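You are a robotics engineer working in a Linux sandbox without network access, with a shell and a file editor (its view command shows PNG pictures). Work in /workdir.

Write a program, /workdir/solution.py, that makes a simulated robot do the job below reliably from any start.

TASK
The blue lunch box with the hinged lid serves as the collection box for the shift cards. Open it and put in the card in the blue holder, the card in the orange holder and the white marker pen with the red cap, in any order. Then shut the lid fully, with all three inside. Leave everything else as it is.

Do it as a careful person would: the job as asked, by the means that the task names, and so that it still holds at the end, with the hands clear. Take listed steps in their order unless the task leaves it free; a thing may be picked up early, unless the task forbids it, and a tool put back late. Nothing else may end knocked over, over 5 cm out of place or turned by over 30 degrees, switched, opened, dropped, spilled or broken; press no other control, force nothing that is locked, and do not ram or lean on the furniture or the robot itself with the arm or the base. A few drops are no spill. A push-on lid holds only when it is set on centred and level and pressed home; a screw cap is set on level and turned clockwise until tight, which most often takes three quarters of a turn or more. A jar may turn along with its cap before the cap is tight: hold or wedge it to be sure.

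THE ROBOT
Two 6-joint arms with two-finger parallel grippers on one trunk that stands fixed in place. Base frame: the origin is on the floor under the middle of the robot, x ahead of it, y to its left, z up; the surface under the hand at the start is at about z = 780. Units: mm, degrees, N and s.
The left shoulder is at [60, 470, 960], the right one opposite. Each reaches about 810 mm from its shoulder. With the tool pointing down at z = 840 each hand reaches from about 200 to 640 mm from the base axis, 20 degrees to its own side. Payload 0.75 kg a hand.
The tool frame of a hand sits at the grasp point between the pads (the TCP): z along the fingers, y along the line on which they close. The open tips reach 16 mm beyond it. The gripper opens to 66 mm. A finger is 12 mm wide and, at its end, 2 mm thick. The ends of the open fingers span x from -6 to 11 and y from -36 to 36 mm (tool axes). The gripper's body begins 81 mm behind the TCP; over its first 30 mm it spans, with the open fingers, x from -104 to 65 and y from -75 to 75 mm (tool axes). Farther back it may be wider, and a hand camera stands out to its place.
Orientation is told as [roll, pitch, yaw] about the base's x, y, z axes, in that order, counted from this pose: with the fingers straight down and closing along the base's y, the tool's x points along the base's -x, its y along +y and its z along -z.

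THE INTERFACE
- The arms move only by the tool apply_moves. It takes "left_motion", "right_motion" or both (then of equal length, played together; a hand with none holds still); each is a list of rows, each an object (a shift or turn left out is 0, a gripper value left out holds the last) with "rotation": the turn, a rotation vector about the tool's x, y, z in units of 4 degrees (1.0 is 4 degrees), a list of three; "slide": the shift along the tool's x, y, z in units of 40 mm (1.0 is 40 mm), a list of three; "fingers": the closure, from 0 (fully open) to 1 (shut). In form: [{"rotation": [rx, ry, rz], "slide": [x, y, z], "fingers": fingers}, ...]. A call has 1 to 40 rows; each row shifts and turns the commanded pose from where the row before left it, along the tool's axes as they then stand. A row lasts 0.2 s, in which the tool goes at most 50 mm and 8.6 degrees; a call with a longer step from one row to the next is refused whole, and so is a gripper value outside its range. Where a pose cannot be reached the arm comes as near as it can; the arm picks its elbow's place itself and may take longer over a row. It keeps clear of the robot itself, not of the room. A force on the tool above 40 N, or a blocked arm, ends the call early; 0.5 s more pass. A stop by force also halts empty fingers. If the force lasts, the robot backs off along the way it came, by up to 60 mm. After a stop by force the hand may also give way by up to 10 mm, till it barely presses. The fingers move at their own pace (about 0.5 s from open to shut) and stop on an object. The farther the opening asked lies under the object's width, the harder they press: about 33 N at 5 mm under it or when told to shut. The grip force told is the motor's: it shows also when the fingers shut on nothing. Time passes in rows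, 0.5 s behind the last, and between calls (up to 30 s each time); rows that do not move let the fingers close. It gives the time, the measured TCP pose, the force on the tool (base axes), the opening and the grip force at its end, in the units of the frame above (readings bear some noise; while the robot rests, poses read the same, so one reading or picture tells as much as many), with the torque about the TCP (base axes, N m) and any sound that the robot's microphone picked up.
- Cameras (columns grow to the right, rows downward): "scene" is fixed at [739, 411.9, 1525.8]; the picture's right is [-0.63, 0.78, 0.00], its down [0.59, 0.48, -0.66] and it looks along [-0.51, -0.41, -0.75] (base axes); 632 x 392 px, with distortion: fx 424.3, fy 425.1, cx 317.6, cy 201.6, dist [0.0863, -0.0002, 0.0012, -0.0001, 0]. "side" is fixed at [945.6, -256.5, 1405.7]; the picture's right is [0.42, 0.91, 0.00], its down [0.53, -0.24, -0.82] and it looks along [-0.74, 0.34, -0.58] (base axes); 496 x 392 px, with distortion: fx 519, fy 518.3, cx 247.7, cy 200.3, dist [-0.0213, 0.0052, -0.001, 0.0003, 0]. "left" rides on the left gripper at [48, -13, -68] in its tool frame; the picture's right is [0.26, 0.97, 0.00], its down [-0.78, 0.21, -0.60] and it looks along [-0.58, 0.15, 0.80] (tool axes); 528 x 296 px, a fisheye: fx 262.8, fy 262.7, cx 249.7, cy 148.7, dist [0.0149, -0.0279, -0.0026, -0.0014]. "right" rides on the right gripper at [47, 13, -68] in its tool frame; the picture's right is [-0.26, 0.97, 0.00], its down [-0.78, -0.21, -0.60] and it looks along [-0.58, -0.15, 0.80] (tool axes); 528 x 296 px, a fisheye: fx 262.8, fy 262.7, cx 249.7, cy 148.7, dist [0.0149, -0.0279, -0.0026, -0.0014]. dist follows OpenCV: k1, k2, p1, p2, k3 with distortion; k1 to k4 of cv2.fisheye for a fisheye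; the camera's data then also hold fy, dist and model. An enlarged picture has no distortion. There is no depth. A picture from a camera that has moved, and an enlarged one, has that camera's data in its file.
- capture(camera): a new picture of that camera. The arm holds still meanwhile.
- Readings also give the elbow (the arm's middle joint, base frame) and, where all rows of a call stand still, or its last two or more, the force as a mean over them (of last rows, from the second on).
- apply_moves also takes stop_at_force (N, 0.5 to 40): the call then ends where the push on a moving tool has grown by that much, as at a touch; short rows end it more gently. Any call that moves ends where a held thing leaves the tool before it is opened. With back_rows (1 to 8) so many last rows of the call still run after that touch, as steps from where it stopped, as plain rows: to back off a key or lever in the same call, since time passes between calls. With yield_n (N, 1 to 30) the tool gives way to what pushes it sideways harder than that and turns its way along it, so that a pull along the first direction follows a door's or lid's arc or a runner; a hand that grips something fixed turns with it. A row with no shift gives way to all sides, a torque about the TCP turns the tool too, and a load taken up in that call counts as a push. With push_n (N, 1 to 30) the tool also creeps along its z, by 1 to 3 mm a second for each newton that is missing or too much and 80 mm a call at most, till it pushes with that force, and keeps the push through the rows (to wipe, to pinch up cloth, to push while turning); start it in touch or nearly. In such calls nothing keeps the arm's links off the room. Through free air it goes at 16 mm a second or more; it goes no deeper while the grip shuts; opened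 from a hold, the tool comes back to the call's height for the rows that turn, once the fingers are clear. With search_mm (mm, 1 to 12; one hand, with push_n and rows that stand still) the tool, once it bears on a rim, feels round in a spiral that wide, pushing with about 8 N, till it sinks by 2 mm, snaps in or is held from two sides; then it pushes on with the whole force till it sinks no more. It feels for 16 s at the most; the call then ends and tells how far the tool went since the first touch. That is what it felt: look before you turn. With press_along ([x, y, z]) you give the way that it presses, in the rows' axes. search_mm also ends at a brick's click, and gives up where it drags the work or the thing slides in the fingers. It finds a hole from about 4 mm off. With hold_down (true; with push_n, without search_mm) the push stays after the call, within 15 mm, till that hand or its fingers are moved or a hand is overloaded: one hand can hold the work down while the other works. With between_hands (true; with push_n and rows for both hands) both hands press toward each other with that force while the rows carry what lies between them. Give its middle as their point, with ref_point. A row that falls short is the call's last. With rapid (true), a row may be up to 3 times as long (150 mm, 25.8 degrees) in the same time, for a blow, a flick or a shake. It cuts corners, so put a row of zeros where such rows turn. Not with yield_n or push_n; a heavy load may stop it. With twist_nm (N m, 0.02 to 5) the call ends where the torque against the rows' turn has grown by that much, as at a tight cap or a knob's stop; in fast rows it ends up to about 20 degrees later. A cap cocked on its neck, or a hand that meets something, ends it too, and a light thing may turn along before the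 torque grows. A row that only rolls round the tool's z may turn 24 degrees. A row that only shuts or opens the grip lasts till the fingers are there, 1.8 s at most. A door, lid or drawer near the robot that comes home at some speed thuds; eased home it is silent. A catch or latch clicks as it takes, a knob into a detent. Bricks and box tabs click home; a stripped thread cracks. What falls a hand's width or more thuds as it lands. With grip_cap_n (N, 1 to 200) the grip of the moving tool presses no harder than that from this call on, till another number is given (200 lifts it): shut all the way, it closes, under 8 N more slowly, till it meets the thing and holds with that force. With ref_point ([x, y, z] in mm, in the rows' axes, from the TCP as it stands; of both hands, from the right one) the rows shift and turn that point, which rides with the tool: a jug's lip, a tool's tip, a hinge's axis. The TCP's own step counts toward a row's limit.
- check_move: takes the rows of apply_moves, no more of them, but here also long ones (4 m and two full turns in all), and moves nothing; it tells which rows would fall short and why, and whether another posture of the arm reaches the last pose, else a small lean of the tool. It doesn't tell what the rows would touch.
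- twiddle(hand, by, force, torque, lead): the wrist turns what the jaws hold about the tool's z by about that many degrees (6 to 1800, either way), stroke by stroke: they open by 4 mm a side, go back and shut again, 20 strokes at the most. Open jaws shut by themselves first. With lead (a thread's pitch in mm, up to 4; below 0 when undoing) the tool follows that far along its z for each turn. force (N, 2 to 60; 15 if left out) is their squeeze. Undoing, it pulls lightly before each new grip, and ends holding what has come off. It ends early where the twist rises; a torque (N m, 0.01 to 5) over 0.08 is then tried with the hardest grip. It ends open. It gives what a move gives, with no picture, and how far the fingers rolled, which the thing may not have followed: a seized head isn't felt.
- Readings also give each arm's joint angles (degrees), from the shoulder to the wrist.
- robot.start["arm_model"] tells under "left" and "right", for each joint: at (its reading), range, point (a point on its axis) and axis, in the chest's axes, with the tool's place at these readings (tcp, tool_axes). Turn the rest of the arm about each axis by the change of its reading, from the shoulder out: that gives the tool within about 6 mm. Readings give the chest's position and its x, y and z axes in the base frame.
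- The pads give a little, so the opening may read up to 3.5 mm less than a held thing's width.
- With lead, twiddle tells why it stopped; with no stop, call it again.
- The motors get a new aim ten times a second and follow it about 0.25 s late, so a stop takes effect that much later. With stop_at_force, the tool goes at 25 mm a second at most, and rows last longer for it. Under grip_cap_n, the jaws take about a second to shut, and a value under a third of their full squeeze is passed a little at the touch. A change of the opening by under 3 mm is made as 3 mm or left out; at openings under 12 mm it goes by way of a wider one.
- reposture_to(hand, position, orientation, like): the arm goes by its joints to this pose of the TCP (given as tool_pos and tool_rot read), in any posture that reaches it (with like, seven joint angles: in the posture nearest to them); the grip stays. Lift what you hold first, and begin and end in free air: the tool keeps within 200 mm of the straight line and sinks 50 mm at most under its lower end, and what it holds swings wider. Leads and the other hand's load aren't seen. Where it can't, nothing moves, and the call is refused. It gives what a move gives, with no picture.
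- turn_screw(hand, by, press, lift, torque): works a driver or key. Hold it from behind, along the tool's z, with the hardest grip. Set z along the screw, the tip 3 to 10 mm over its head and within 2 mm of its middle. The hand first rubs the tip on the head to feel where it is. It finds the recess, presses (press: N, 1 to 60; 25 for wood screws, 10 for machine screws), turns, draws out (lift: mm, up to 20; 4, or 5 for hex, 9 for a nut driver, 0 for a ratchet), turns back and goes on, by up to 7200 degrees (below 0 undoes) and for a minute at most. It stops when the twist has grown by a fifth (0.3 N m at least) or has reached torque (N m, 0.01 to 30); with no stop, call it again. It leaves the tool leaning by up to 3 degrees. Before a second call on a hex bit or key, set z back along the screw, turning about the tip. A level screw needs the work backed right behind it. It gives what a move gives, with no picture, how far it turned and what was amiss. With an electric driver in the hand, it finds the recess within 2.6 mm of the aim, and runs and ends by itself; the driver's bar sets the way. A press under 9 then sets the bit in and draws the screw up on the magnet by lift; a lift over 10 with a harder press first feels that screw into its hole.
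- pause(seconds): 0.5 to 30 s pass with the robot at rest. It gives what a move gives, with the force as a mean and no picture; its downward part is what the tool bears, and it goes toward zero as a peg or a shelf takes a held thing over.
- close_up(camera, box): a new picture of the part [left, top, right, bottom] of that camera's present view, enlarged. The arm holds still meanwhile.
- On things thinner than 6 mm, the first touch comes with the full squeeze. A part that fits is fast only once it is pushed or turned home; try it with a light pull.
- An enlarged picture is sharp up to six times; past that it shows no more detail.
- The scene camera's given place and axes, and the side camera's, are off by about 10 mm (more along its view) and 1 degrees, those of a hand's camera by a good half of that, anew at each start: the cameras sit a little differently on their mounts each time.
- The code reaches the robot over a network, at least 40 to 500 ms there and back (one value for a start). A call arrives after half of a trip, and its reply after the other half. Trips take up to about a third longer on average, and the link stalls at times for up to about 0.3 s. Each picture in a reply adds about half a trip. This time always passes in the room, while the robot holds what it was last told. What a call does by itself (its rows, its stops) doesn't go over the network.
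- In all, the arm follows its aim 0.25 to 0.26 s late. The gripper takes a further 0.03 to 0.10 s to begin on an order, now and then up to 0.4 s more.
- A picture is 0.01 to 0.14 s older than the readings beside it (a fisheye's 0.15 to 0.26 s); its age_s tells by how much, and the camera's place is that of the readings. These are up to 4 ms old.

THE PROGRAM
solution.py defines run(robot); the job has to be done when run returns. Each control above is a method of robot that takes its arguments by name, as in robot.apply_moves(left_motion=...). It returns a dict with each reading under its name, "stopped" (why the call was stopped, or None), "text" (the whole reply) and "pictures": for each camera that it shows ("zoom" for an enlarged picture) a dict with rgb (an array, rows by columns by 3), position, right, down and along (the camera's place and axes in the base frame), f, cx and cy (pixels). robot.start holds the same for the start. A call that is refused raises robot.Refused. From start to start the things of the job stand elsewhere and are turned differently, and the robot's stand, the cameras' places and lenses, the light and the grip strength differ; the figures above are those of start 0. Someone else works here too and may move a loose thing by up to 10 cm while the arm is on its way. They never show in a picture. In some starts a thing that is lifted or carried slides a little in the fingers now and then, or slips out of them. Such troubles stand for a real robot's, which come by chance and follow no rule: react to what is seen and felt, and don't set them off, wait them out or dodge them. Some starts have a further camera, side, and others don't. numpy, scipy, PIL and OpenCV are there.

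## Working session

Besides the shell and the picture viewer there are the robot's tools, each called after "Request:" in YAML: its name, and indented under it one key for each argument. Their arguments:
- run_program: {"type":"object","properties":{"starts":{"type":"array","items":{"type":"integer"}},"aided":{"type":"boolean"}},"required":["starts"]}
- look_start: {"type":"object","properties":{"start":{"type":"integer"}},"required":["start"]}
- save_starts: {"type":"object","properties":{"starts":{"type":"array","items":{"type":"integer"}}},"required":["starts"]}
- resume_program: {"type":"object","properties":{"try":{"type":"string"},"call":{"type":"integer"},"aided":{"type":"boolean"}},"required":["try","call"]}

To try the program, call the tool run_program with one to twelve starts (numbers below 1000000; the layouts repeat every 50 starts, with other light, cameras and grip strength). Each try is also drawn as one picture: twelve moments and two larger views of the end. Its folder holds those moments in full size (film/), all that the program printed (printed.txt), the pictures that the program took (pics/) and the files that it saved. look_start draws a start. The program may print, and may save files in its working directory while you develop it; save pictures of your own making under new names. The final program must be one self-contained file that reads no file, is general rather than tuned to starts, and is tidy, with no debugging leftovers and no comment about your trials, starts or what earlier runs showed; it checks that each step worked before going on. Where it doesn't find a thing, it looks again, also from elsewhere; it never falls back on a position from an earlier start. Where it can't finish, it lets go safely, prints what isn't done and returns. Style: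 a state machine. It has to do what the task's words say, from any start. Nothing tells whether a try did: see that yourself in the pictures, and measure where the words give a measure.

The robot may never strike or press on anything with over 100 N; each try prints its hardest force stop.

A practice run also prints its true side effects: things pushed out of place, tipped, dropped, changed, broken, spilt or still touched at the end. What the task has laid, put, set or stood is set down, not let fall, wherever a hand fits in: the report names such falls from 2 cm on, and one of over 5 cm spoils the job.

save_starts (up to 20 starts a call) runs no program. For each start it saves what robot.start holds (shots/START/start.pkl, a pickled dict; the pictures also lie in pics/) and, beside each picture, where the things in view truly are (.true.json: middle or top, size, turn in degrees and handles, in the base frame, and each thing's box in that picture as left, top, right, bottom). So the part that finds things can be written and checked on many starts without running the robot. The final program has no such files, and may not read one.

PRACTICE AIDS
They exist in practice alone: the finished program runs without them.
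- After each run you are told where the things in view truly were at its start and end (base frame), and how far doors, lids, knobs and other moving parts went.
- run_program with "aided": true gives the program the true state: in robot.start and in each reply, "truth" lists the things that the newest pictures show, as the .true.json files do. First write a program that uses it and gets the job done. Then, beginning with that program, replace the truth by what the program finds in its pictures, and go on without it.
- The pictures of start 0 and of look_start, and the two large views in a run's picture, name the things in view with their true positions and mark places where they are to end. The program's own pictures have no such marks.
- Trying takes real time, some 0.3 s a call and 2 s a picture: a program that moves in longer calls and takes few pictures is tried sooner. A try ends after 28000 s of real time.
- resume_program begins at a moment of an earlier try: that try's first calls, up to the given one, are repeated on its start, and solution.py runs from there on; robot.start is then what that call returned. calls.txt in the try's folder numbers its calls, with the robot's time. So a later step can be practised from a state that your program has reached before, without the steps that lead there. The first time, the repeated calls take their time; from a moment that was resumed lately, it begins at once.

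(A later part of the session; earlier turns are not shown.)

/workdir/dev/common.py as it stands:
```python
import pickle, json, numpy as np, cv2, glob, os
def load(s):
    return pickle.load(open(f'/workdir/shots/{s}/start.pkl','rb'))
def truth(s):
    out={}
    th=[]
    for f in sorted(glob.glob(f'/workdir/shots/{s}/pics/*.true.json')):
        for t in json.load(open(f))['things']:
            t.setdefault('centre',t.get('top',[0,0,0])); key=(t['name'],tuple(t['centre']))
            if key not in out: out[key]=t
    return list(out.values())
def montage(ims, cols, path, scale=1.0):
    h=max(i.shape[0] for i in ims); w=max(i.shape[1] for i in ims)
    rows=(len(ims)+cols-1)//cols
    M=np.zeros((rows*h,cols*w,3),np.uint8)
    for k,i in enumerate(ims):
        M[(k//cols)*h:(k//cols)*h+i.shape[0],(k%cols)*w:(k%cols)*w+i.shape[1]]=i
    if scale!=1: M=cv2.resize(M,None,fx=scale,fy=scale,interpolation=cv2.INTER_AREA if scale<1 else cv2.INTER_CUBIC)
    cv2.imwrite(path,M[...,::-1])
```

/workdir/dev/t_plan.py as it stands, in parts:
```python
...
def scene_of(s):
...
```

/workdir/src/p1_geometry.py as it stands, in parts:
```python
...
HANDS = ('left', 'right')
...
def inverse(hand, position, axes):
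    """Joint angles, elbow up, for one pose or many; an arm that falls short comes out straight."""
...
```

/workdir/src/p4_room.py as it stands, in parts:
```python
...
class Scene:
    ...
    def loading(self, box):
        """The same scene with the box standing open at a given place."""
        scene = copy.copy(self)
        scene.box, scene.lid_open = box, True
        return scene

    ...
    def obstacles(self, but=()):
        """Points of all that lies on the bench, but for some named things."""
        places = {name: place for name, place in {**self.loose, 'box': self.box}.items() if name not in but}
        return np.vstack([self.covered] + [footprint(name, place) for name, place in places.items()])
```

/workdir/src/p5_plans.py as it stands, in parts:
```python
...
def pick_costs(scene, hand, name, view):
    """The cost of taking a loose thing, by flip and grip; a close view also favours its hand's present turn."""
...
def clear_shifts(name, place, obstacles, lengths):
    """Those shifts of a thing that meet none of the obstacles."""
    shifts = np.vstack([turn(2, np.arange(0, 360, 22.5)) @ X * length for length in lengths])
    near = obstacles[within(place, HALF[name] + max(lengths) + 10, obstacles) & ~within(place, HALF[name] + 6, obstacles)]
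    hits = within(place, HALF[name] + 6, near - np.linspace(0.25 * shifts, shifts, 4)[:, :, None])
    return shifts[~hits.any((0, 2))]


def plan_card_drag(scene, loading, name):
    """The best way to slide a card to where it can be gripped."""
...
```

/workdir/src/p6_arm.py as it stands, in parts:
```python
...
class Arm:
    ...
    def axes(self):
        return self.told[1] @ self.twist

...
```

```bash
cd /workdir && cat dev/debug.py dev/show.sh dev/build.sh; ls runs | tail -8
```

```text
# ======== debug wrapper
import pickle, time, os
np.set_printoptions(precision=1, suppress=True, linewidth=200)
LOG = open('log.txt', 'w'); TR = {}; T0 = time.time(); NPIC = [0]
def log(*a):
    print(*a, file=LOG, flush=True)
def note_truth(r):
    cards = []
    for t in r.get('truth', []) or []:
        if 'lid' in t['name'] and 'pivot' in t:
            u = -np.cross(t['axis'], Z); c = np.array(t['pivot']) + 71 * u
            TR['box'] = np.array([c[0], c[1], np.degrees(np.arctan2(u[1], u[0]))]); TR['lid'] = t['now']
        if t['name'] == 'shift card holder': cards.append(np.array([*t['centre'][:2], t['yaw'], t['centre'][2] - TABLE]))
        if t['name'] == 'marker pen': TR['pen'] = np.array([*t['centre'][:2], t['yaw'], t['centre'][2] - TABLE])
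        if 'plunger' in t['name']: TR['gauge'] = np.array([*t['centre'][:2], 0])
    if cards: TR['cards'] = cards
def terr(name, place):
    if name == 'box':
        if 'box' not in TR: return ''
        e = place - TR['box']; e[2] = wrap(e[2]); return e
    c = [TR['pen']] if name == 'pen' and 'pen' in TR else TR.get('cards', []) if name != 'pen' else []
    if not c: return ''
    t = min(c, key=lambda t: norm(t[:2] - place[:2])); e = place - t[:3]; e[2] = wrap(e[2], 180); return e
class Spy:
    def __init__(s, r): s.r = r; s.start = r.start; s.Refused = r.Refused; note_truth(r.start); s.n = 0
    def __getattr__(s, k):
        def f(**a):
            r = getattr(s.r, k)(**a); note_truth(r); s.n += 1
            h = [l for l in (r.get('text') or '').split('\n') if 'heard' in l]
            if h: log('   call', s.n, h, 'lid', TR.get('lid'))
            if r.get('stopped'): log('   call', s.n, 'STOPPED', r['stopped'])
            return r
        return f
def wrapf(owner, name, after):
    old = getattr(owner, name) if not isinstance(owner, dict) else owner[name]
    def new(*a, **k):
        r = old(*a, **k); after(r, *a, **k); return r
    new.__name__ = name
    if isinstance(owner, dict): owner[name] = new
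    else: setattr(owner, name, new)
SHN = {id(v): k for k, v in {**ITEMS, 'shut': SHUT_BOX, 'open': OPEN_BOX}.items()}
def after_find(f, view, shape, centre, radius, yaws=None):
    n = SHN.get(id(shape), '?'); cam = 'H' if view.fisheye else 'F%d' % view.rgb.shape[1]
    log('     find', cam, n, radius, None if f is None else ('sc %.2f sup %.2f' % (f.score, f.support), f.place, 'err', terr('box' if n in ('shut', 'open') else n, f.place), 'x', f.x[3:]).__repr__().replace('array', '').replace("'", ''))
wrapf(globals(), 'find', after_find)
wrapf(globals(), 'front_evidence', lambda r, f: log('     front %.2f' % r, f.place))
def after_search(r, view, shape, centre, radius, yaws=None, surround='table', cell=3):
    if surround != 'table': log('     inside %.2f' % r[0], r[1], terr(SHN.get(id(shape)), r[1]))
wrapf(globals(), 'search', after_search)
wrapf(globals(), 'find_gauge', lambda r, v: log('     gauge %.2f' % r[0], r[1], TR.get('gauge')))
wrapf(globals(), 'plan_look', lambda r, sc, arm, pts, pos, *a: log('     lookout', r.hand, '%.1f' % r.cost, r.position - pos))
wrapf(globals(), 'plan_lid', lambda r, sc, box, k: log('     plan_lid', k[0].__name__, r.hand, '%.1f' % r.cost, r.width) if box is sc.box else 0)
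DUMP = []
_look = Arm.look
def look2(arm):
    v = _look(arm); v.dump = dict(rgb=v.rgb, position=v.position.copy(), axes=v.axes.copy(), pivot=v.pivot.copy(), seen=v.seen.astype(bool), focal=v.focal, centre=v.centre, dist=v.distortion, hand=arm.hand, told=arm.told, twist=arm.twist, lift=arm.lift, truth=copy.deepcopy(TR), load=arm.load is not None, width=arm.width); arm.last = v.dump
    return v
Arm.look = look2
_sb = Job.sight_box
def sight_box2(j, arm, *a):
    prior = j.scene.box.copy(); f = _sb(j, arm, *a); DUMP.append(dict(arm.last, kind='open' if j.scene.lid_open else 'shut', prior=prior, place=None if f is None else f.place, twist2=arm.twist, lift2=arm.lift))
    log('    sight box', None if f is None else ('sup %.2f' % f.support, 'err', terr('box', f.place), 'dev', f.deviation).__repr__().replace('array', '').replace("'", ''), 'twist', to_rotvec(arm.twist), 'lift %.1f' % arm.lift); return f
Job.sight_box = sight_box2
def after_item(r, j, arm, name, *a):
    DUMP.append(dict(arm.last, kind=name, place=j.scene.loose[name], err=terr(name, j.scene.loose[name]), twist2=arm.twist, lift2=arm.lift))
    log('    sight', name, 'twist', to_rotvec(arm.twist), 'lift %.1f' % arm.lift)
wrapf(Job, 'sight_item', after_item)
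wrapf(Job, 'box_has_moved', lambda r, j: log('    box_has_moved', r))
wrapf(Arm, 'touch_down', lambda r, arm, *a: log('    touched: lift %.1f' % arm.lift))
wrapf(Job, 'play', lambda r, j, st, pl: log('    played', st.name, 'reached', r, 'lid', TR.get('lid'), 'box', TR.get('box')))
def after_line(r, arm, positions, axes=None, step=10, touching=False):
    if touching: log('     line', arm.hand, 'off', arm.position - np.reshape(positions, (-1, 3))[-1], 'F', arm.reply[arm.hand + '_wrist_force'], 'w', arm.width)
wrapf(Arm, 'line', after_line)
wrapf(Arm, 'grip', lambda r, arm, w: log('     grip', w, arm.width) if w == 0 else 0)
def state_wrap(name):
    old = getattr(Job, name)
    def new(j):
        p = j.plan
        extra = (p.name, p.hand, '%.1f' % p.cost, getattr(p, 'grip', ''), getattr(p, 'spot', '')) if name in ('pick', 'drag', 'stow', 'set_down') else ()
        log('[%d %.0fs]' % (j.robot.n, time.time() - T0), name, *extra)
        try: r = old(j)
        except Exception as e:
            log('   EXC', repr(e)); raise
        if name in ('survey', 'find_box'):
            sc = j.scene; log('    =', 'open' if sc.lid_open else 'shut', TR.get('lid'), 'box', sc.box, terr('box', sc.box), 'home', j.home, 'front %.2f' % j.front, {n[:1]: p.round().tolist() for n, p in sc.loose.items()}, list(sc.stowed))
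        if name == 'choose' and j.berth is not None and norm(j.berth - j.scene.box) > 5: log('    berth', j.berth - j.scene.box)
        return r
    new.__name__ = name; setattr(Job, name, new)
for n in 'find_box survey search choose drag open_lid pick set_down stow shut_lid press_lid recover finish'.split(): state_wrap(n)
def run(robot):
    j = Job(Spy(robot)); j.run(); pickle.dump(DUMP, open('dump.pkl', 'wb')); print({k: v for k, v in j.counts.items() if k not in ('survey', 'choose', 'find_box', 'finish')}, '%.0fs' % (time.time() - T0))
#!/bin/bash
grep -v "find F\|lookout\|plan_lid\|choose\|survey$\|gauge\|     front\|grip 0.0" /workdir/runs/$1/log.txt | sed -E 's/ +/ /g; s/\[ /[/g' | cut -c1-${2:-170}
#!/bin/bash
cd /workdir; if [ "$1" = final ]; then cat src/p*.py > solution.py; else cat src/p*.py dev/debug.py > solution.py; fi
python3 -c "
import ast;ast.parse(open('solution.py').read())"; python3 -m pyflakes solution.py 2>/dev/null; wc -l solution.py
016_start18
017_start1
018_start1
018_start18
019_start0
019_start20
019_start26
019_start5
```

```bash
cd /workdir && dev/show.sh 019_start26; ls runs/019_start26 runs/019_start26/pics | head -80
```

```text
[0 1s] find_box
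 find H shut 150 (sc 0.59 sup 1.00, ([494.6, 11.7, 4.7]), err, ([-1.4, 10.1, 1.8]), x, ([-0.1, 0.2, -2.1]))
 = shut -0.0 box [492. 8.3 2.6] [-4. 6.8 -0.3] home [492. 8.3 2.6] front 0.73 {} []
 = shut -0.0 box [492. 8.4 2.5] [-4. 6.8 -0.3] home [492. 8.3 2.6] front 0.73 {'b': [479.0, 215.0, 148.0], 'o': [315.0, -116.0, 4.0], 'p': [297.0, -1.0, 301.0]} []
 berth [-115.5 47.8 0. ]
[16 63s] pick pen right 0.4 [0. 0. 0.] [360. -180. 30.]
 find H pen 35 (sc 0.58 sup 1.00, ([300. , -5.1, 301.4]), err, ([1. , 1.9, 0.4]), x, ([-1.3, -0.5, -1.5]))
 sight pen twist [0.2 -1.4 -0. ] lift -1.5
 find H pen 35 (sc 0.54 sup 0.94, ([300.6, -5.5, 301. ]), err, ([1.6, 1.5, -0. ]), x, ([-0.9, -1.1, -1.6]))
 sight pen twist [-0.3 -2.7 -0. ] lift -3.1
 line right off [-0.3 0.9 1.6] F [2.6, 2.0, 9.6] w 35.0
 line right off [0.2 1.2 6.4] F [1.1, 2.2, 16.0] w 34.1
 line right off [-0.6 -0.8 -1.2] F [9.2, 19.0, -6.2] w 35.0
 touched: lift 0.5
 grip 0 15.5
 line right off [-0.3 -0. -2.3] F [0.7, -2.2, -10.3] w 15.5
[31 92s] set_down pen right 0.4 [0. 0. 0.] [360. -180. 30.]
 line right off [-0.7 0.4 2.7] F [0.3, -0.2, 11.2] w 15.5
 line right off [-0.2 1.1 1. ] F [-1.0, -0.4, -9.2] w 31.6
 = shut -0.0 box [492.1 8.4 2.5] [-3.9 6.9 -0.4] home [492. 8.3 2.6] front 0.73 {'b': [479.0, 215.0, 148.0], 'o': [315.0, -116.0, 4.0], 'p': [354.0, -175.0, 29.0]} []
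 berth [-115.6 47.8 0. ]
[39 114s] drag box right 0.2 
 sight box (sup 0.82, err, ([-0.8, 1.8, -0.4]), dev, ([1.1, 0.5, 0.2, 0.3, 0.6, 0.5])) twist [-0. -0.7 1. ] lift -5.3
 line right off [4.2 2.4 10.8] F [10.4, 15.8, -2.3] w 0.0
 line right off [-1.4 1.7 -0. ] F [1.2, -1.0, -9.3] w 0.0
 played box reached [4.2 2.4 10.8] lid -0.0 box [381. 54.3 3.4]
 = shut -0.0 box [376.4 60.4 3. ] [-4.6 6.2 -0.4] home [492. 8.3 2.6] front 0.73 {'b': [479.0, 215.0, 148.0], 'o': [315.0, -116.0, 4.0], 'p': [354.0, -175.0, 29.0]} []
[53 156s] open_lid
 sight box (sup 0.78, err, ([0.4, 2.8, -0.4]), dev, ([0.9, 1. , 0.2, 0.5, 0.5, 0.8])) twist [-2.1 -1.4 2.3] lift -7.9
 line left off [-1.8 -0.7 -0.8] F [14.9, -13.2, -1.5] w 66.0
 line left off [-0.9 -1.1 2.2] F [-1.7, -0.6, -8.1] w 66.0
 played box reached [-1.8 -0.7 -0.8] lid 105.0 box [367. 53.5 2.9]
 = open 105.0 box [363.2 58.7 2.3] [-3.8 5.1 -0.5] home [492. 8.3 2.6] front 1.31 {'b': [479.0, 215.0, 148.0], 'o': [315.0, -116.0, 4.0], 'p': [354.0, -175.0, 29.0]} []
[65 195s] pick blue card left 0.0 [0. 0. 0.] None
 find H blue card 35 (sc 0.63 sup 0.99, ([486.4, 215.6, 148.1]), err, ([4.4, 3.6, 0.1]), x, ([-1.6, -2.1, 4.9]))
 sight blue card twist [-1.9 -4. 2.3] lift -3.0
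 find H blue card 35 (sc 0.77 sup 0.99, ([484.5, 215. , 148. ]), err, ([2.5, 3. , -0. ]), x, ([-0.4, 0.2, 0.8]))
 sight blue card twist [-1.4 -4. 2.3] lift -2.2
 line left off [0.6 0.8 4.2] F [-12.3, 6.3, 9.2] w 66.0
 line left off [0.6 0.7 2.6] F [-11.9, 8.2, 6.1] w 66.0
 touched: lift -1.4
 grip 0 52.7
 line left off [-0.3 -0.4 -0.2] F [-1.4, 0.9, -8.9] w 52.7
[80 219s] stow blue card left 0.0 [0. 0. 0.] None
 sight box None twist [-1.4 -4. 2.3] lift -1.4
 box_has_moved False
 line left off [1. -1. 0.5] F [3.1, -3.9, 4.0] w 52.7
 line left off [-0.3 1.9 -3.1] F [-1.0, 0.3, -9.1] w 65.7
 inside 0.78 [366.2 61.7 7.5] [6.2 8.7 4.5]
 = open 105.0 box [362.8 61. 2.7] [-4.2 5.5 -0.2] home [492. 8.3 2.6] front 1.31 {'o': [315.0, -116.0, 4.0], 'p': [354.0, -175.0, 29.0]} ['blue card']
[96 255s] pick orange card right 0.4 [-10. -22. 0.] None
 find H orange card 35 (sc 0.59 sup 1.00, ([314.1, -119.4, 3.5]), err, ([-3.9, 1.6, -0.5]), x, ([0.1, 2.2, 3.1]))
 sight orange card twist [0.3 -2.8 0.9] lift -2.2
 find H orange card 35 (sc 0.71 sup 0.99, ([316. , -119.4, 3.4]), err, ([-2. , 1.6, -0.6]), x, ([0. , -0.2, 1.6]))
 sight orange card twist [0.3 -2.6 0.9] lift -0.6
 line right off [1.4 1.2 3.3] F [3.9, 4.4, 15.6] w 65.7
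 line right off [1.3 1.1 2.5] F [7.8, 8.5, 13.9] w 65.7
 touched: lift 1.1
 grip 0 53.0
 line right off [-0.4 -1.2 -0.5] F [-0.3, -0.4, -10.9] w 53.0
[109 278s] stow orange card right 0.5 [-10. -22. 0.] None
 sight box (sup 0.75, err, ([-1.5, 1.3, -0.2]), dev, ([0.7, 0.3, 0.2, 0.2, 0.4, 0.5])) twist [-0.7 -0.2 1. ] lift 0.7
 line right off [0.6 1.5 3. ] F [4.7, 5.6, 5.7] w 53.0
 line right off [-0.3 1.4 -0.6] F [0.0, -1.1, -8.8] w 66.0
 inside 0.71 [374.5 38.9 90. ] [-0.5 1.9 -3. ]
 = open 105.0 box [362.8 61.1 2.7] [-4.2 5.5 -0.2] home [492. 8.3 2.6] front 1.31 {'p': [354.0, -175.0, 29.0]} ['blue card', 'orange card']
[123 318s] pick pen right 0.3 [15. 15. 10.] None
 find H pen 35 (sc 0.73 sup 0.97, ([358. , -178.6, 28.5]), err, ([0. , 4.4, -0.5]), x, ([1.1, -0.7, -1.6]))
 sight pen twist [-1.3 -1.3 0.7] lift -0.9
 find H pen 35 (sc 0.69 sup 0.89, ([359.8, -177.4, 28.3]), err, ([1.8, 5.6, -0.7]), x, ([2.1, -1.7, -1.4]))
 sight pen twist [-2.1 -3.8 0. ] lift -2.3
 line right off [1.4 0.1 3.2] F [6.7, 4.2, 11.6] w 34.7
 line right off [1.5 0.2 8.1] F [-5.2, -5.1, 16.8] w 35.0
 line right off [-0.9 -1.7 -0.6] F [15.7, 13.3, -7.1] w 35.0
 touched: lift -0.4
 grip 0 17.7
 call 138 STOPPED stopped in row 8 (right hand): the held thing left the tool; the commanded pose is now the measured one
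 EXC Setback('the right arm stopped: stopped in row 8 (right hand): the held thing left the tool; the commanded pose is now the measured one')
[138 342s] recover
 line right off [-3.4 -1.2 -0.2] F [-1.6, -0.8, -8.8] w 16.1
 = open 105.0 box [362.8 61. 2.7] [-4.2 5.5 -0.2] home [492. 8.3 2.6] front 1.31 {'p': [358.0, -172.0, 31.0]} ['blue card', 'orange card']
[148 359s] pick pen right 0.3 [15. 15. 10.] None
 find H pen 35 (sc 0.74 sup 0.99, ([365.1, -169.7, 30.2]), err, ([3.1, 9.3, -0.8]), x, ([0.9, -0.1, -2.4]))
 sight pen twist [-2.7 -4.3 -0.3] lift -2.8
 find H pen 35 (sc 0.70 sup 0.86, ([365.9, -170.1, 29.9]), err, ([3.9, 8.9, -1.1]), x, ([1.6, -1.4, 0.1]))
 sight pen twist [-3.3 -6.3 -0.7] lift -2.7
 line right off [-0.5 -0.8 2.4] F [2.2, 0.9, 12.5] w 35.0
 line right off [-0.4 -0.7 7.3] F [3.5, 0.3, 17.8] w 35.0
 line right off [0.3 0.9 -0.5] F [-1.1, -2.3, -8.3] w 35.0
 touched: lift 0.0
 grip 0 17.7
 line right off [-0.8 0.6 0.3] F [-0.8, -0.1, -8.7] w 17.7
[163 384s] stow pen right 0.3 [15. 15. 10.] None
 sight box (sup 0.78, err, ([3.8, 1.9, -0.2]), dev, ([4.2, 0.6, 0.3, 0.3, 1.9, 1.1])) twist [-1.8 -0.2 -0.1] lift -1.2
 call 168 STOPPED stopped in row 14 (right hand): the held thing left the tool; the commanded pose is now the measured one
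 EXC Setback('the right arm stopped: stopped in row 14 (right hand): the held thing left the tool; the commanded pose is now the measured one')
[168 398s] recover
 inside 0.73 [374.7 37.1 285. ] [-5.3 10.1 0. ]
 = open 105.0 box [362.7 61.1 2.7] [-4.3 5.5 -0.2] home [492. 8.3 2.6] front 1.31 {} ['blue card', 'orange card', 'pen']
[177 413s] shut_lid
 sight box (sup 0.61, err, ([-1.7, 5.4, -0.2]), dev, ([1. , 1.6, 0.2, 0.5, 0.4, 1.4])) twist [0. 0.5 2.1] lift -4.3
 line left off [-0.2 -1.2 5.2] F [-16.2, 11.8, 5.9] w 66.0
 call 185 ['heard: click'] lid -0.0
 line left off [1.9 -1.4 -0.2] F [-20.7, 11.3, -1.2] w 65.7
 played box reached [-0.2 -1.2 5.2] lid -0.0 box [367. 55.5 2.9]
 = shut -0.0 box [363.1 62.1 2.9] [-3.9 6.5 -0. ] home [492. 8.3 2.6] front 1.31 {} ['blue card', 'orange card', 'pen']
[189 443s] drag box right 0.2 
 sight box (sup 0.71, err, ([-6.5, 1. , -0. ]), dev, ([1. , 3.4, 0.3, 1.3, 0.6, 0.8])) twist [-2.3 -2.7 -1.5] lift 2.3
 EXC Setback('the right arm fell short')
[197 457s] recover
 line right off [0.8 0.9 -0.4] F [13.4, 18.0, -5.5] w 0.0
 = shut -0.0 box [501.9 16. 2.2] [-4.1 6.1 -0.1] home [492. 8.3 2.6] front 1.31 {} ['blue card', 'orange card', 'pen']
[206 472s] finish
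runs/019_start26:
calls.txt
dump.pkl
film
film.png
log.txt
pics
printed.txt
solution.py

runs/019_start26/pics:
000_left.json
000_left.png
000_right.json
000_right.png
000_scene.json
000_scene.png
000_side.json
000_side.png
007_scene.json
007_scene.png
008_side.json
008_side.png
009_zoom.json
009_zoom.png
010_zoom.json
010_zoom.png
015_left.json
015_left.png
019_scene.json
019_scene.png
020_side.json
020_side.png
025_right.json
025_right.png
029_right.json
029_right.png
049_scene.json
049_scene.png
050_side.json
050_side.png
055_right.json
055_right.png
067_scene.json
067_scene.png
068_side.json
068_side.png
073_left.json
073_left.png
082_scene.json
082_scene.png
083_side.json
083_side.png
088_left.json
088_left.png
091_left.json
091_left.png
103_left.json
103_left.png
104_scene.json
104_scene.png
105_side.json
105_side.png
113_left.json
113_left.png
116_scene.json
116_scene.png
117_side.json
117_side.png
121_right.json
121_right.png
125_right.json
125_right.png
135_right.json
135_right.png
143_right.json
143_right.png
146_scene.json
146_scene.png
147_side.json
```

```bash
cd /workdir && dev/show.sh 019_start20; echo; echo ------; dev/show.sh 019_start5 | grep -n -A22 "pick pen" | head -70
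```

```text
[0 1s] find_box
 find H shut 150 (sc 0.60 sup 0.88, ([436. , 57.6, 81.5]), err, ([-4.1, 0.3, 1.3]), x, ([0.1, 2.2, -2.2]))
 = shut -0.0 box [436.5 54.7 80.2] [-3.6 -2.6 -0.1] home [436.5 54.7 80.2] front 1.76 {} []
 = shut -0.0 box [436.5 54.7 80.2] [-3.6 -2.6 -0. ] home [436.5 54.7 80.2] front 1.76 {'b': [675.0, 210.0, 91.0], 'o': [525.0, -92.0, 169.0], 'p': [344.0, -95.0, 317.0]} 
[16 41s] drag blue card left 0.7 
 find H blue card 35 (sc 0.61 sup 0.99, ([676. , 207.6, 90.4]), err, ([-0. , -7.4, -1.6]), x, ([-0.7, -1.8, 0.8]))
 sight blue card twist [0.4 0.4 1. ] lift -1.4
 line left off [3.1 0.9 2.8] F [14.7, -8.3, -4.9] w 0.0
 line left off [0.1 -0.2 -4.3] F [1.2, 0.3, -9.2] w 0.0
 played blue card reached [3.1 0.9 2.8] lid -0.0 box [440.1 57.3 80.3]
 = shut -0.0 box [436.5 54.7 80.2] [-3.5 -2.6 -0. ] home [436.5 54.7 80.2] front 1.76 {'b': [724.0, 190.0, 89.0], 'o': [525.0, -92.0, 169.0], 'p': [344.0, -95.0, 317.0]} 
[30 75s] pick pen left 0.9 [-30. 15. 10.] [330. 180. 210.]
 find H pen 35 (sc 0.54 sup 0.97, ([338.9, -102.3, 316.9]), err, ([-4.1, -6.3, -1.1]), x, ([0. , 0.2, -2.2]))
 sight pen twist [0.6 0.6 1. ] lift -3.5
 find H pen 35 (sc 0.49 sup 0.91, ([337.8, -101.8, 317.2]), err, ([-5.2, -5.8, -0.8]), x, ([-0.8, -0.6, -2.4]))
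 sight pen twist [0.6 -0.4 0.7] lift -6.0
 line left off [-0.3 1.5 5.4] F [-3.6, 7.2, 12.4] w 34.2
 line left off [0.6 1.5 -1.4] F [-7.5, 17.3, 4.5] w 34.8
 touched: lift -6.3
 grip 0 15.3
 line left off [-0.8 1.1 -0.2] F [-0.2, -0.5, -7.9] w 15.6
[46 98s] set_down pen left 0.6 [-30. 0. 10.] [330. 180. 210.]
 line left off [1.4 -1.2 1.1] F [1.5, -1.9, 5.0] w 15.6
 line left off [-1.1 -0.3 -3.6] F [-1.5, 0.7, -8.5] w 31.8
 = shut -0.0 box [436.4 54.7 80.2] [-3.7 -2.6 -0.1] home [436.5 54.7 80.2] front 1.76 {'b': [724.0, 190.0, 89.0], 'o': [525.0, -92.0, 169.0], 'p': [334.0, 177.0, 209.0]} 
[57 133s] drag orange card right 1.5 
 find H orange card 35 (sc 0.48 sup 0.90, ([529.4, -100.1, 169. ]), err, ([1.4, -9.1, -0. ]), x, ([-0.3, -2.2, 2.3]))
 sight orange card twist [2.2 0.3 -0.1] lift 2.3
 line right off [5.6 2.4 8.8] F [12.5, 13.9, -1.5] w 0.0
 line right off [-1.6 1.1 0.7] F [1.9, 2.7, -8.9] w 0.0
 played orange card reached [5.6 2.4 8.8] lid -0.0 box [440.1 57.3 80.3]
 = shut -0.0 box [436.5 54.8 80.2] [-3.6 -2.5 -0.1] home [436.5 54.7 80.2] front 1.76 {'b': [724.0, 190.0, 89.0], 'o': [423.0, -87.0, 171.0], 'p': [334.0, 177.0, 209.0]} 
[71 176s] pick orange card right 1.8 [0. 0. 0.] [300. -90. 180.]
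 find H orange card 35 (sc 0.78 sup 0.99, ([422.6, -90.3, 172.1]), err, ([-1.4, -4.3, 0.1]), x, ([-1.8, -0.2, -4.3]))
 sight orange card twist [0.4 0.8 -0.1] lift -2.0
 find H orange card 35 (sc 0.69 sup 0.99, ([424. , -90.7, 172.1]), err, ([-0. , -4.7, 0.1]), x, ([-0.1, 0.2, 0.1]))
 sight orange card twist [0.2 0.6 -0.1] lift -1.9
 line right off [-1.1 1.3 3.9] F [9.5, 9.2, 13.2] w 64.5
 line right off [-1. 1.8 2.6] F [11.6, 13.0, 11.6] w 65.7
 touched: lift -0.8
 grip 0 53.1
 line right off [1.3 0.6 1.7] F [-0.3, 0.5, -8.7] w 52.8
[84 204s] set_down orange card right 1.7 [0. 0. 0.] [300. -90. 180.]
 line right off [0.5 1.2 1.4] F [1.3, 3.7, 4.5] w 52.8
 line right off [-0.6 0.5 -0.8] F [-0.8, -2.0, -9.2] w 66.0
 = shut -0.0 box [436.4 54.7 80.2] [-3.7 -2.5 -0.1] home [436.5 54.7 80.2] front 1.76 {'b': [724.0, 190.0, 89.0], 'p': [334.0, 177.0, 209.0], 'o': [302.0, -84.0, -0.0]} [
[92 230s] drag blue card left 9.1 
 find H blue card 35 (sc 0.57 sup 0.96, ([723. , 183.3, 86.6]), err, ([-1. , -10.7, -2.4]), x, ([0.4, 0.9, 4.7]))
 sight blue card twist [0.3 0.5 1. ] lift -1.6
 line left off [0.6 -1.8 1.5] F [14.0, -6.5, -9.7] w 0.0
 line left off [0.7 -2.4 3. ] F [12.6, -8.4, -9.1] w 0.0
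 played blue card reached [0.6 -1.8 1.5] lid -0.0 box [440.1 57.3 80.3]
 = shut -0.0 box [436.5 54.7 80.2] [-3.6 -2.6 -0.1] home [436.5 54.7 80.2] front 1.76 {'b': [724.0, 190.0, 89.0], 'p': [334.0, 176.0, 209.0], 'o': [302.0, -84.0, -0.0]} [
[109 277s] drag blue card left 9.3 
 find H blue card 35 (sc 0.68 sup 0.76, ([723.6, 183. , 86.7]), err, ([-0.4, -11. , -2.3]), x, ([0.1, 0.1, 0.2]))
 sight blue card twist [0.3 0.5 1.1] lift -1.4
 line left off [-0.3 -2.8 1.8] F [11.7, -3.4, -8.3] w 0.0
 line left off [1.6 -0.3 -0.7] F [12.3, -8.2, -8.7] w 0.0
 played blue card reached [-0.3 -2.8 1.8] lid -0.0 box [440.1 57.3 80.3]
 = shut -0.0 box [436.5 54.7 80.3] [-3.5 -2.6 0. ] home [436.5 54.7 80.2] front 1.76 {'b': [724.0, 190.0, 89.0], 'p': [334.0, 177.0, 209.0], 'o': [302.0, -84.0, -0.0]} []
[126 327s] open_lid
 sight box (sup 0.90, err, ([-5.2, 2. , 0. ]), dev, ([0.7, 0.7, 0.6, 0.5, 0.4, 1.3])) twist [0.8 -0.9 0.9] lift 2.4
 line left off [-2.5 -0.6 -0.6] F [-15.8, 16.0, -3.2] w 0.0
 line left off [-2.1 1.7 -1.7] F [17.7, -15.3, 1.0] w 0.0
 played box reached [-2.5 -0.6 -0.6] lid 105.0 box [438.4 45.3 80.8]
 = open 105.0 box [441.3 41.7 79.7] [3. -3.6 -1.1] home [436.5 54.7 80.2] front 1.96 {'b': [724.0, 190.0, 89.0], 'p': [334.0, 177.0, 209.0], 'o': [302.0, -84.0, -0.0]} []
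[143 377s] pick orange card left 1.6 [20. 22. 0.] None
 find H orange card 35 (sc 0.67 sup 0.98, ([299.2, -87. , -0.1]), err, ([-1.8, -3. , -0.1]), x, ([1.4, 1.3, -3.8]))
 sight orange card twist [2.1 -2.1 1.4] lift -1.4
 find H orange card 35 (sc 0.61 sup 0.96, ([297.2, -91.9, -0.1]), err, ([-3.8, -7.9, -0.1]), x, ([-1.3, 0.3, -0.2]))
 sight orange card twist [0.9 -2.5 0.9] lift -1.6
 line left off [-1.3 0.2 8.5] F [0.2, -14.7, 19.5] w 66.0
 line left off [-1.3 -0.2 2.6] F [-1.5, 0.8, 8.1] w 65.4
 touched: lift -5.1
 grip 0 53.1
 line left off [-0.7 1.9 3.3] F [-1.0, 0.9, -7.8] w 53.1
[157 410s] stow orange card left 2.0 [20. 22. 0.] None
 sight box (sup 0.70, err, ([-1.4, 1. , 2.4]), dev, ([1.2, 2. , 0.3, 0.8, 0.5, 1.3])) twist [2.3 0.9 -1. ] lift 0.9
 line left off [-0.7 -0.7 -0.2] F [1.5, -1.2, 7.8] w 53.1
 line left off [-1.5 -1.7 -0.3] F [2.6, -2.7, -7.1] w 66.0
 inside 0.60 [445.2 36.6 75. ] [5.2 -3.4 -1. ]
 = open 105.0 box [447.2 46. 75.1] [2.1 -3.9 -1. ] home [436.5 54.7 80.2] front 1.96 {'b': [724.0, 190.0, 89.0], 'p': [335.0, 177.0, 208.0]} ['orange card']
[173 463s] pick pen left 0.1 [-15. 0. 0.] None
 find H pen 35 (sc 0.49 sup 0.89, ([335.5, 189.9, 209.1]), err, ([4.5, 8.9, 0.1]), x, ([0.6, -0.3, -2.5]))
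 sight pen twist [2.6 1.4 -1.1] lift -1.6
 find H pen 35 (sc 0.43 sup 0.85, ([332.7, 188.2, 208.3]), err, ([1.7, 7.2, -0.7]), x, ([-0.1, 0.2, -0.3]))
 sight pen twist [2.7 1.2 -1.1] lift -1.9
 line left off [0. -0.8 3.5] F [2.9, 0.4, 13.6] w 35.4
 line left off [-1. 0.1 -1.4] F [-2.7, 1.9, -7.6] w 35.1
 touched: lift -0.3
 grip 0 15.6
 line left off [0.1 0.8 -1.1] F [-1.2, 0.8, -8.4] w 15.6
[188 488s] stow pen left 0.1 [-15. 0. 0.] None
 sight box (sup 0.66, err, ([-2.5, -1.9, -1. ]), dev, ([0.3, 1.1, 0.2, 0.7, 0.3, 1.5])) twist [0.8 0.8 1.9] lift 1.7
 line left off [-0.5 -1.6 5.4] F [2.8, -3.6, 9.2] w 15.6
 line left off [-0.3 0.1 2.2] F [-0.2, 1.2, -8.4] w 31.8
 inside 0.66 [463.5 41.9 330. ] [13.5 -12.1 -2. ]
 = open 105.0 box [447.1 46. 75.1] [2. -3.9 -1. ] home [436.5 54.7 80.2] front 1.96 {'b': [724.0, 190.0, 89.0]} ['orange card', 'pen']
[202 519s] shut_lid
 sight box (sup 0.57, err, ([-2.7, -11.5, -1. ]), dev, ([0.7, 0.5, 0.2, 0.3, 0.3, 0.9])) twist [1.6 2. 1.9] lift 0.2
 line left off [-0.4 1.3 0.5] F [1.2, -1.5, 5.7] w 66.0
 call 211 ['heard: click'] lid -0.0
 line left off [0.1 0.8 -1.3] F [11.6, -9.2, -5.6] w 65.7
 played box reached [-0.4 1.3 0.5] lid -0.0 box [444.3 48.9 76.7]
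 = shut -0.0 box [441. 47.3 76. ] [-3.4 -1.6 -0.6] home [436.5 54.7 80.2] front 1.96 {'b': [724.0, 190.0, 89.0]} ['orange card', 'pen']
[214 553s] finish

------
5:[16 41s] pick pen left 2.9 [-15. 0. 10.] [300. 210. 210.]
6- find H pen 35 (sc 0.55 sup 0.84, ([248.4, -18.8, 278.3]), err, ([1.4, 20.2, 4.3]), x, ([0.8, 0.2, -1.9]))
7- sight pen twist [0.2 0.8 0.1] lift -1.9
8- find H pen 35 (sc 0.41 sup 0.86, ([261.1, -26.2, 279.2]), err, ([14.1, 12.8, 5.2]), x, ([-0.6, -0.2, -0.7]))
9- sight pen twist [0. 0.2 0. ] lift -2.6
10- line left off [-0.4 -0.5 5.9] F [-2.9, 6.6, 12.7] w 34.9
11- line left off [0.5 0.2 -1.1] F [5.2, -19.8, -6.9] w 34.9
12- touched: lift -3.5
13- EXC Setback('the pen is not in the fingers')
14-[28 64s] recover
15- line left off [0.5 -0.8 0.6] F [0.6, 2.5, -8.6] w 16.0
16- = shut -0.0 box [356.4 1.2 -8.8] [-3.9 -3.1 -0.2] home [356.3 1.2 -8.9] front 0.64 {'b': [425.0, 180.0, 106.0], 'o': [332.0, -178.0, 57.0], 'p': [232.0, -106.0, 271.0]} 
17-[37 83s] open_lid
18- sight box (sup 0.83, err, ([1.9, -4.5, -0.2]), dev, ([2.1, 2.2, 0.3, 0.8, 0.7, 2. ])) twist [2.2 0.2 -2.3] lift -3.8
19- line right off [-0.3 -0.9 -0.1] F [12.9, 15.7, -1.5] w 66.1
20- line right off [-1.4 -1.7 -0.1] F [11.3, 13.7, -3.0] w 66.1
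21- played box reached [-0.3 -0.9 -0.1] lid 105.0 box [339.3 8.5 -6.9]
22- = open 105.0 box [333.9 7.6 -7.5] [-5.4 -0.9 -0.5] home [356.3 1.2 -8.9] front 1.23 {'b': [425.0, 180.0, 106.0], 'o': [332.0, -178.0, 57.0], 'p': [232.0, -106.0, 271.0]}
23-[52 130s] pick blue card left 0.0 [0. 0. 0.] None
24- find H blue card 35 (sc 0.65 sup 0.99, ([419.1, 187.2, 112.2]), err, ([-5.9, 3.2, 5.2]), x, ([3.3, -0.6, 1.2]))
25- sight blue card twist [1.5 -2.8 0. ] lift -2.2
26- find H blue card 35 (sc 0.68 sup 0.99, ([423.1, 190.1, 112.7]), err, ([-1.9, 6.1, 5.7]), x, ([0.4, -1.3, 0.4]))
27- sight blue card twist [2.9 -2.7 0.1] lift -1.8
--
57:[110 261s] pick pen right 0.3 [-15. -15. 20.] None
58- find H pen 35 (sc 0.52 sup 0.60, ([241.7, -99.8, 269.7]), err, ([4.7, 2.2, -1.3]), x, ([-0.4, 0.1, -0.4]))
59- sight pen twist [1.3 -2.6 -2.2] lift -0.0
60- find H pen 35 (sc 0.72 sup 0.71, ([243. , -102.2, 269.4]), err, ([6. , -0.2, -1.6]), x, ([-2.3, -0.2, -2.4]))
61- sight pen twist [1.7 -0.5 -1.5] lift -2.5
62- line right off [0.1 0.4 7.3] F [-2.0, -5.7, 20.0] w 33.5
63- line right off [-1.2 -1.3 0.1] F [2.5, 3.3, -8.9] w 34.7
64- touched: lift -4.8
65- grip 0 16.6
66- line right off [-2.6 -2.2 -2.9] F [-1.2, -0.6, -10.5] w 16.6
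67-[123 284s] stow pen right 0.3 [-15. -15. 20.] None
68- sight box (sup 0.60, err, ([0.2, -0.5, 1.1]), dev, ([0.6, 0.6, 0.4, 0.5, 0.5, 1.3])) twist [1. -0.5 -2.3] lift -4.0
69- line right off [-0.8 0.2 1.3] F [2.9, 2.3, 5.7] w 16.6
70- line right off [-2. 0.2 -2.2] F [-2.0, -1.9, -9.5] w 31.7
71- inside 0.80 [343.4 19.9 247.5] [3.4 -4.1 -4.5]
72- = open 105.0 box [339.6 19.3 -9.3] [-6.7 -0.4 -0.1] home [356.3 1.2 -8.9] front 1.23 {} ['blue card', 'orange card', 'pen']
73- berth [-5.8 -12.1 1.8]
74-[139 319s] shut_lid
75- sight box (sup 0.68, err, ([0.8, -7.3, -0.1]), dev, ([0.8, 2.2, 0.2, 0.6, 0.4, 1.5])) twist [-1.1 -1.1 -3.3] lift -4.4
76- line right off [-1.1 1.5 2.6] F [-14.3, -14.8, 5.2] w 66.1
77- call 149 ['heard: click'] lid -0.0
78- line right off [-0.7 0.4 0.6] F [-13.2, -8.8, 2.4] w 65.5
79- played box reached [-1.1 1.5 2.6] lid -0.0 box [346.3 19.6 -9.2]
```

View /workdir/runs/019_start20/film.png

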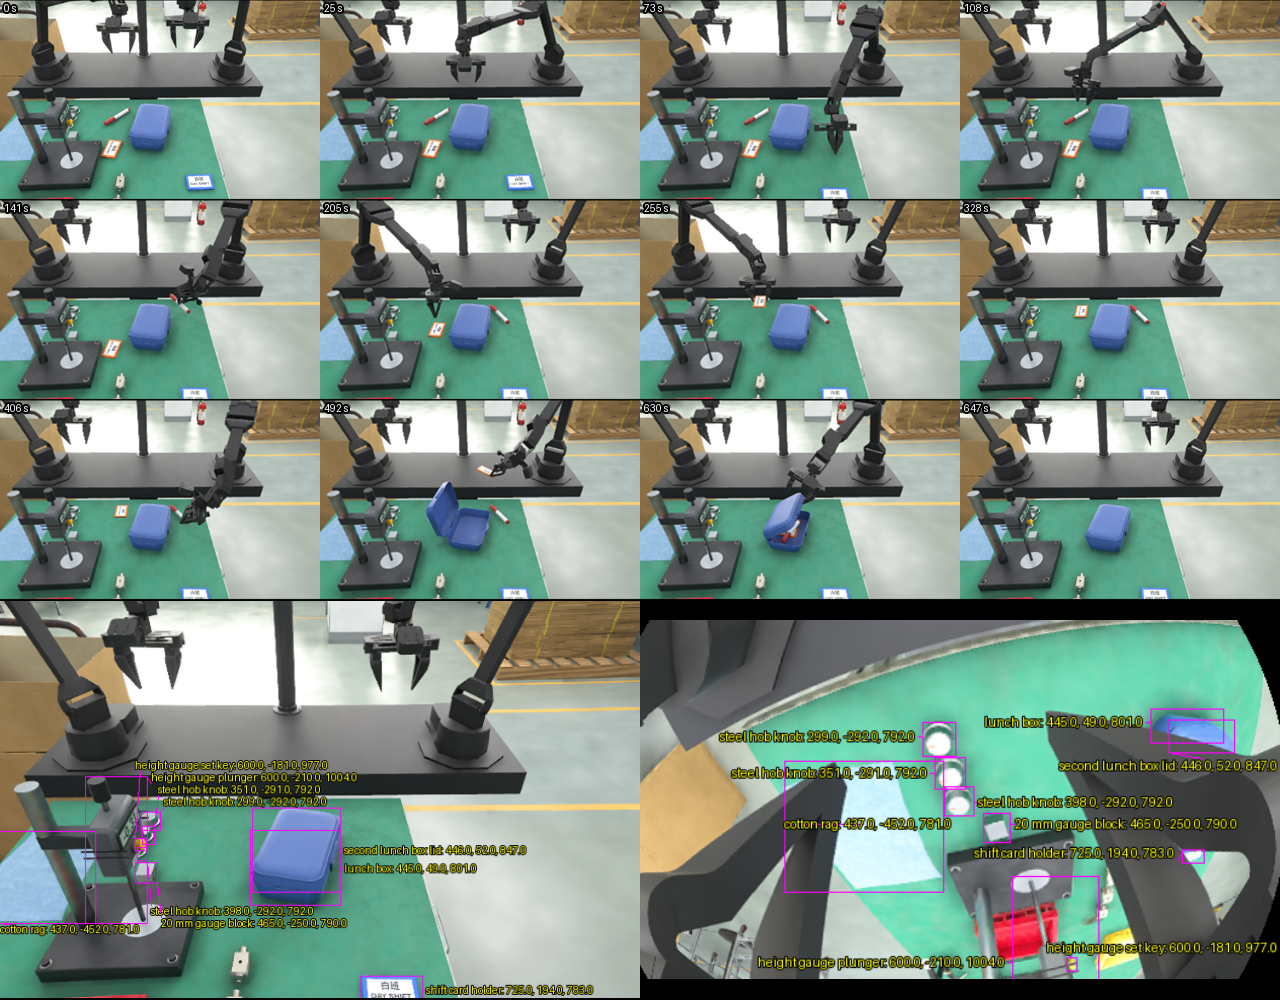

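```bash
cd /workdir && sed -n 14,34p runs/019_start20/calls.txt | cut -c1-260; cat dev/t_plan.py; cat dev/lib.py; cat dev/t_open.py | head -20; cat dev/mont.py
```

```text
14 38.1 s apply_moves
15 38.2 s capture
16 38.4 s capture
17 55.2 s apply_moves
18 58.6 s apply_moves
19 59.6 s pause
20 59.7 s capture
21 60.9 s apply_moves
22 64.8 s apply_moves
23 66.4 s apply_moves
24 73.2 s apply_moves
25 75.8 s apply_moves
26 84.6 s apply_moves
27 85.6 s apply_moves
28 87.2 s apply_moves
29 87.3 s capture
30 87.5 s capture
31 101.3 s apply_moves
32 102.7 s apply_moves
33 103.8 s pause
34 103.9 s capture
from lib import *
import time
np.set_printoptions(precision=0,suppress=True)
def scene_of(s):
    L=layout(s); S=load(s); sc=Scene(); sc.box=L['box']; sc.gauge=np.array([*(L['gauge'] if L['gauge'] is not None else (600,-10)),0])
    sc.loose={n:L[k] for n,k in zip(ITEMS,('blue','orange','pen'))}; sc.ground=[]
    for c in('scene','side'):
        v=View(S['pictures'][c]); F=find(v,SHUT_BOX,L['box'],60,[L['box'][2]]); v.move(F.tilt,v.pivot,F.lift*Z)
        v.move(turn(2,L['box'][2]-F.place[2]),F.place*[1,1,0],(L['box']-F.place)*[1,1,0]); sc.ground.append(v)
    for h in HANDS:
        v,p,R,q=handview(S,h); v.pivot=p; v.doubt=(2.5,4); F=find(v,SHUT_BOX,L['box'],80,[L['box'][2]])
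        if F and F.support>.4:
            v.move(F.tilt,v.pivot,F.lift*Z); v.move(turn(2,L['box'][2]-F.place[2]),F.place*[1,1,0],(L['box']-F.place)*[1,1,0]); sc.ground.append(v)
    sc.map_bench(sc.ground)
    return sc
if __name__=='__main__':
  for s in (map(int,sys.argv[1:]) if sys.argv[1:] else range(40)):
    sc=scene_of(s); t=time.time(); b=plan_berth(sc); ld=sc.loading(b); o=plan_lid(sc,b,(Opening,Hooking))
    line=f'{s:2d} {(b-sc.box)[:2]} open {o.cost:.1f}{str(o.hand)[0]}{o.width}'
    c=plan_lid(sc,b,(Shutting,)); line+=f' shut {c.cost:.1f}{c.hand[0]}'
    if norm(b-sc.box)>1: line+=' drag %.1f'%plan_fingertips(sc,'box',BOX_TOP*Z,b-sc.box,8,0).cost
    for n in ITEMS:
        f=plan_fetch(ld,n); line+=f' | {n[0]} {f.cost:.1f}{f.hand[0]}'
        if f.cost>EASY:
            r=plan_relay(sc,ld,n); line+=f' R {r.cost:.1f}{str(r.hand)[0]}'
            if min(r.cost,f.cost)>1.5 and n!='pen': d=plan_card_drag(sc,ld,n); line+=f' D {d.cost:.1f} {(d.positions[3]-d.positions[2])[:2] if d.hand else 0}'
    print(line,f'{time.time()-t:.0f}s',flush=True)
import sys,glob; sys.path.insert(0,'/workdir/dev')
from common import *
from lay import layout
for f in sorted(glob.glob('/workdir/src/p*.py')): exec(compile(open(f).read(),f,'exec'),globals())
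def draw(view,pts,col=(255,0,255),im=None,k=2):
    if im is None: im=cv2.resize(view.rgb,None,fx=k,fy=k,interpolation=cv2.INTER_CUBIC)
    px=view.project(pts) if pts.shape[-1]==3 else pts
    for u in px:
        if np.isfinite(u).all(): cv2.circle(im,tuple(((u+.5)*k*8-4).astype(int).tolist()),8,col,-1,shift=3)
    return im
def label(im,t):
    im=np.ascontiguousarray(im); cv2.putText(im,str(t),(3,14),0,0.5,(0,0,0),3); cv2.putText(im,str(t),(3,14),0,0.5,(255,255,0),1); return im
def classes(v):
    m=v.maps; o=np.zeros(v.rgb.shape,np.float32)
    for n,c in dict(table=(0,140,0),blue=(0,60,255),orange=(255,150,0),red=(255,0,0),white=(255,255,255),dark=(90,0,90)).items(): o+=m[n][...,None]*c
    return o.clip(0,255).astype(np.uint8)
def aligned(s,c):
    S=load(s); L=layout(s); v=View(S['pictures'][c])
    sc,pl=search(v,SHUT_BOX,L['box'],60,[L['box'][2]]); F=Fit(v,SHUT_BOX,pl,v.position,0.7,12); e=F.place-L['box']
    v.axes=F.tilt@v.axes; v.position=v.position+F.lift*Z
    Rz=turn(2,-e[2]); v.axes=Rz@v.axes; v.position=Rz@(v.position-[*F.place[:2],0])+[*L['box'][:2],0]
    return v
def wire(im,v,P,k=2,col=(255,0,255)):
    for i in range(8):
        for b in(1,2,4):
            if not i&b:
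                px=v.project(np.linspace(P[i],P[i+b],10)); px=px[np.isfinite(px[:,0])]
                if len(px)>1: cv2.polylines(im,[((px+.5)*k).astype(np.int32)],False,col,1)
def rpy(r): return Rotation.from_euler('xyz',r,degrees=True).as_matrix()@DOWN
def handview(S,h,pic=None):
    v=View(pic or S['pictures'][h]); p=np.array(S[h+'_tool_pos']); R=rpy(S[h+'_tool_rot'])
    v.position=R.T@(v.position-p); v.axes=R.T@v.axes; q=calibrate_mount(v); v.hide(finger_parts(66))
    v.position=p+R@v.position; v.axes=R@v.axes; return v,p,R,q
from lib import *
import json
def pic(path):
    d=json.load(open(path+'.json')); d['rgb']=cv2.imread(path+'.png')[...,::-1].copy(); return d
if __name__=='__main__':
  R='/workdir/runs/017_start1/pics/'; ims=[]
  for n in('038_scene','039_side','094_left','079_left'):
    p=pic(R+n); v=View(p)
    if v.fisheye: v.doubt=(2.5,8)
    f=find(v,OPEN_BOX,np.array([403,35,180.]),40,np.array([180.]))
    k=3 if not v.fisheye else 2
    im=cv2.resize(v.rgb,None,fx=k,fy=k,interpolation=cv2.INTER_CUBIC)
    if f:
        pts,found,nor,w=f.match(OPEN_BOX,f.x,4,3)
        im=draw(v,f.as_seen(f.x,pts),im=im,k=k); im=draw(v,found[w>.5],(255,255,0),im=im,k=k); print(n,f.score,f.support,f.x)
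        if not v.fisheye:
            c=(v.project(on_table(f.place,[-30,0,70]))*k).astype(int); im=im[max(c[1]-300,0):c[1]+292,max(c[0]-400,0):c[0]+400]
    ims.append(im)
  montage(ims,2,'../tmp/a.png',0.75)
import sys,glob
from common import *
# usage: mont.py out cols scale files...
out,cols,scale=sys.argv[1],int(sys.argv[2]),float(sys.argv[3])
ims=[]
for f in sys.argv[4:]:
    im=cv2.imread(f)[...,::-1].copy(); cv2.putText(im,os.path.basename(f)[:-4],(5,18),0,0.5,(255,0,255),1); ims.append(im)
montage(ims,cols,out,scale)
```

```bash
cd /workdir/dev && cat > t_d.py <<'E'
from t_plan import *
np.set_printoptions(precision=1,suppress=True,linewidth=200)
sc=scene_of(20); ld=sc.loading(sc.box); n='blue card'
print(sc.loose[n])
sh=clear_shifts(n, sc.loose[n], sc.obstacles([n]), (35,70,105)); print(len(sh))
d=plan_card_drag(sc,ld,n); print(d.cost,d.hand,d.positions,d.axes[0])
print(inverse(d.hand,d.positions,d.axes))
for h in HANDS: print(pick_costs(sc,h,n,None).round(1))
E
python3 t_d.py; cd ..; ls runs/019_start20/pics | sed -n 17,30p; ls runs/019_start20/film
```

```text
[676. 215.  92.]
33
0.624624185750613 left [[670.3 215.  849.4]
 [670.3 215.  818.4]
 [670.3 215.  796.4]
 [552.3 215.  796.4]
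 [552.3 215.  849.4]] [[-0.8  0.   0.6]
 [ 0.   1.  -0. ]
 [-0.6  0.  -0.8]]
[[ 27.2  51.   56.3 -22.6  43.1  39.7]
 [ 27.2  53.7  57.3 -24.2  39.7  42. ]
 [ 27.2  55.8  57.5 -25.5  37.6  43.6]
 [ 34.   37.9  93.8 -47.4  25.8  73.3]
 [ 34.   31.7  92.9 -38.5  31.1  63.2]]
[[50.2 50.1 50.2 50.1 50.1 50.1 50.1 50.  50.1 50.1 50.  50.1 50.1 50.  50.1 50.1 50.1 50.1 50.2 50.1 50.2]
 [50.2 50.1 50.2 50.1 50.1 50.1 50.1 50.  50.1 50.1 50.  50.1 50.1 50.  50.1 50.1 50.1 50.1 50.2 50.1 50.2]]
[[50.2 50.1 50.2 50.1 50.1 50.1 50.1 50.  50.1 50.1 50.  50.1 50.1 50.  50.1 50.1 50.1 50.1 50.2 50.1 50.2]
 [50.2 50.1 50.2 50.1 50.1 50.1 50.1 50.  50.1 50.1 50.  50.1 50.1 50.  50.1 50.1 50.1 50.1 50.2 50.1 50.2]]
015_left.json
015_left.png
019_scene.json
019_scene.png
020_side.json
020_side.png
025_left.json
025_left.png
038_scene.json
038_scene.png
039_side.json
039_side.png
044_left.json
044_left.png
00_0s.png
01_25s.png
02_73s.png
03_108s.png
04_141s.png
05_205s.png
06_255s.png
07_328s.png
08_406s.png
09_492s.png
10_630s.png
11_647s.png
```

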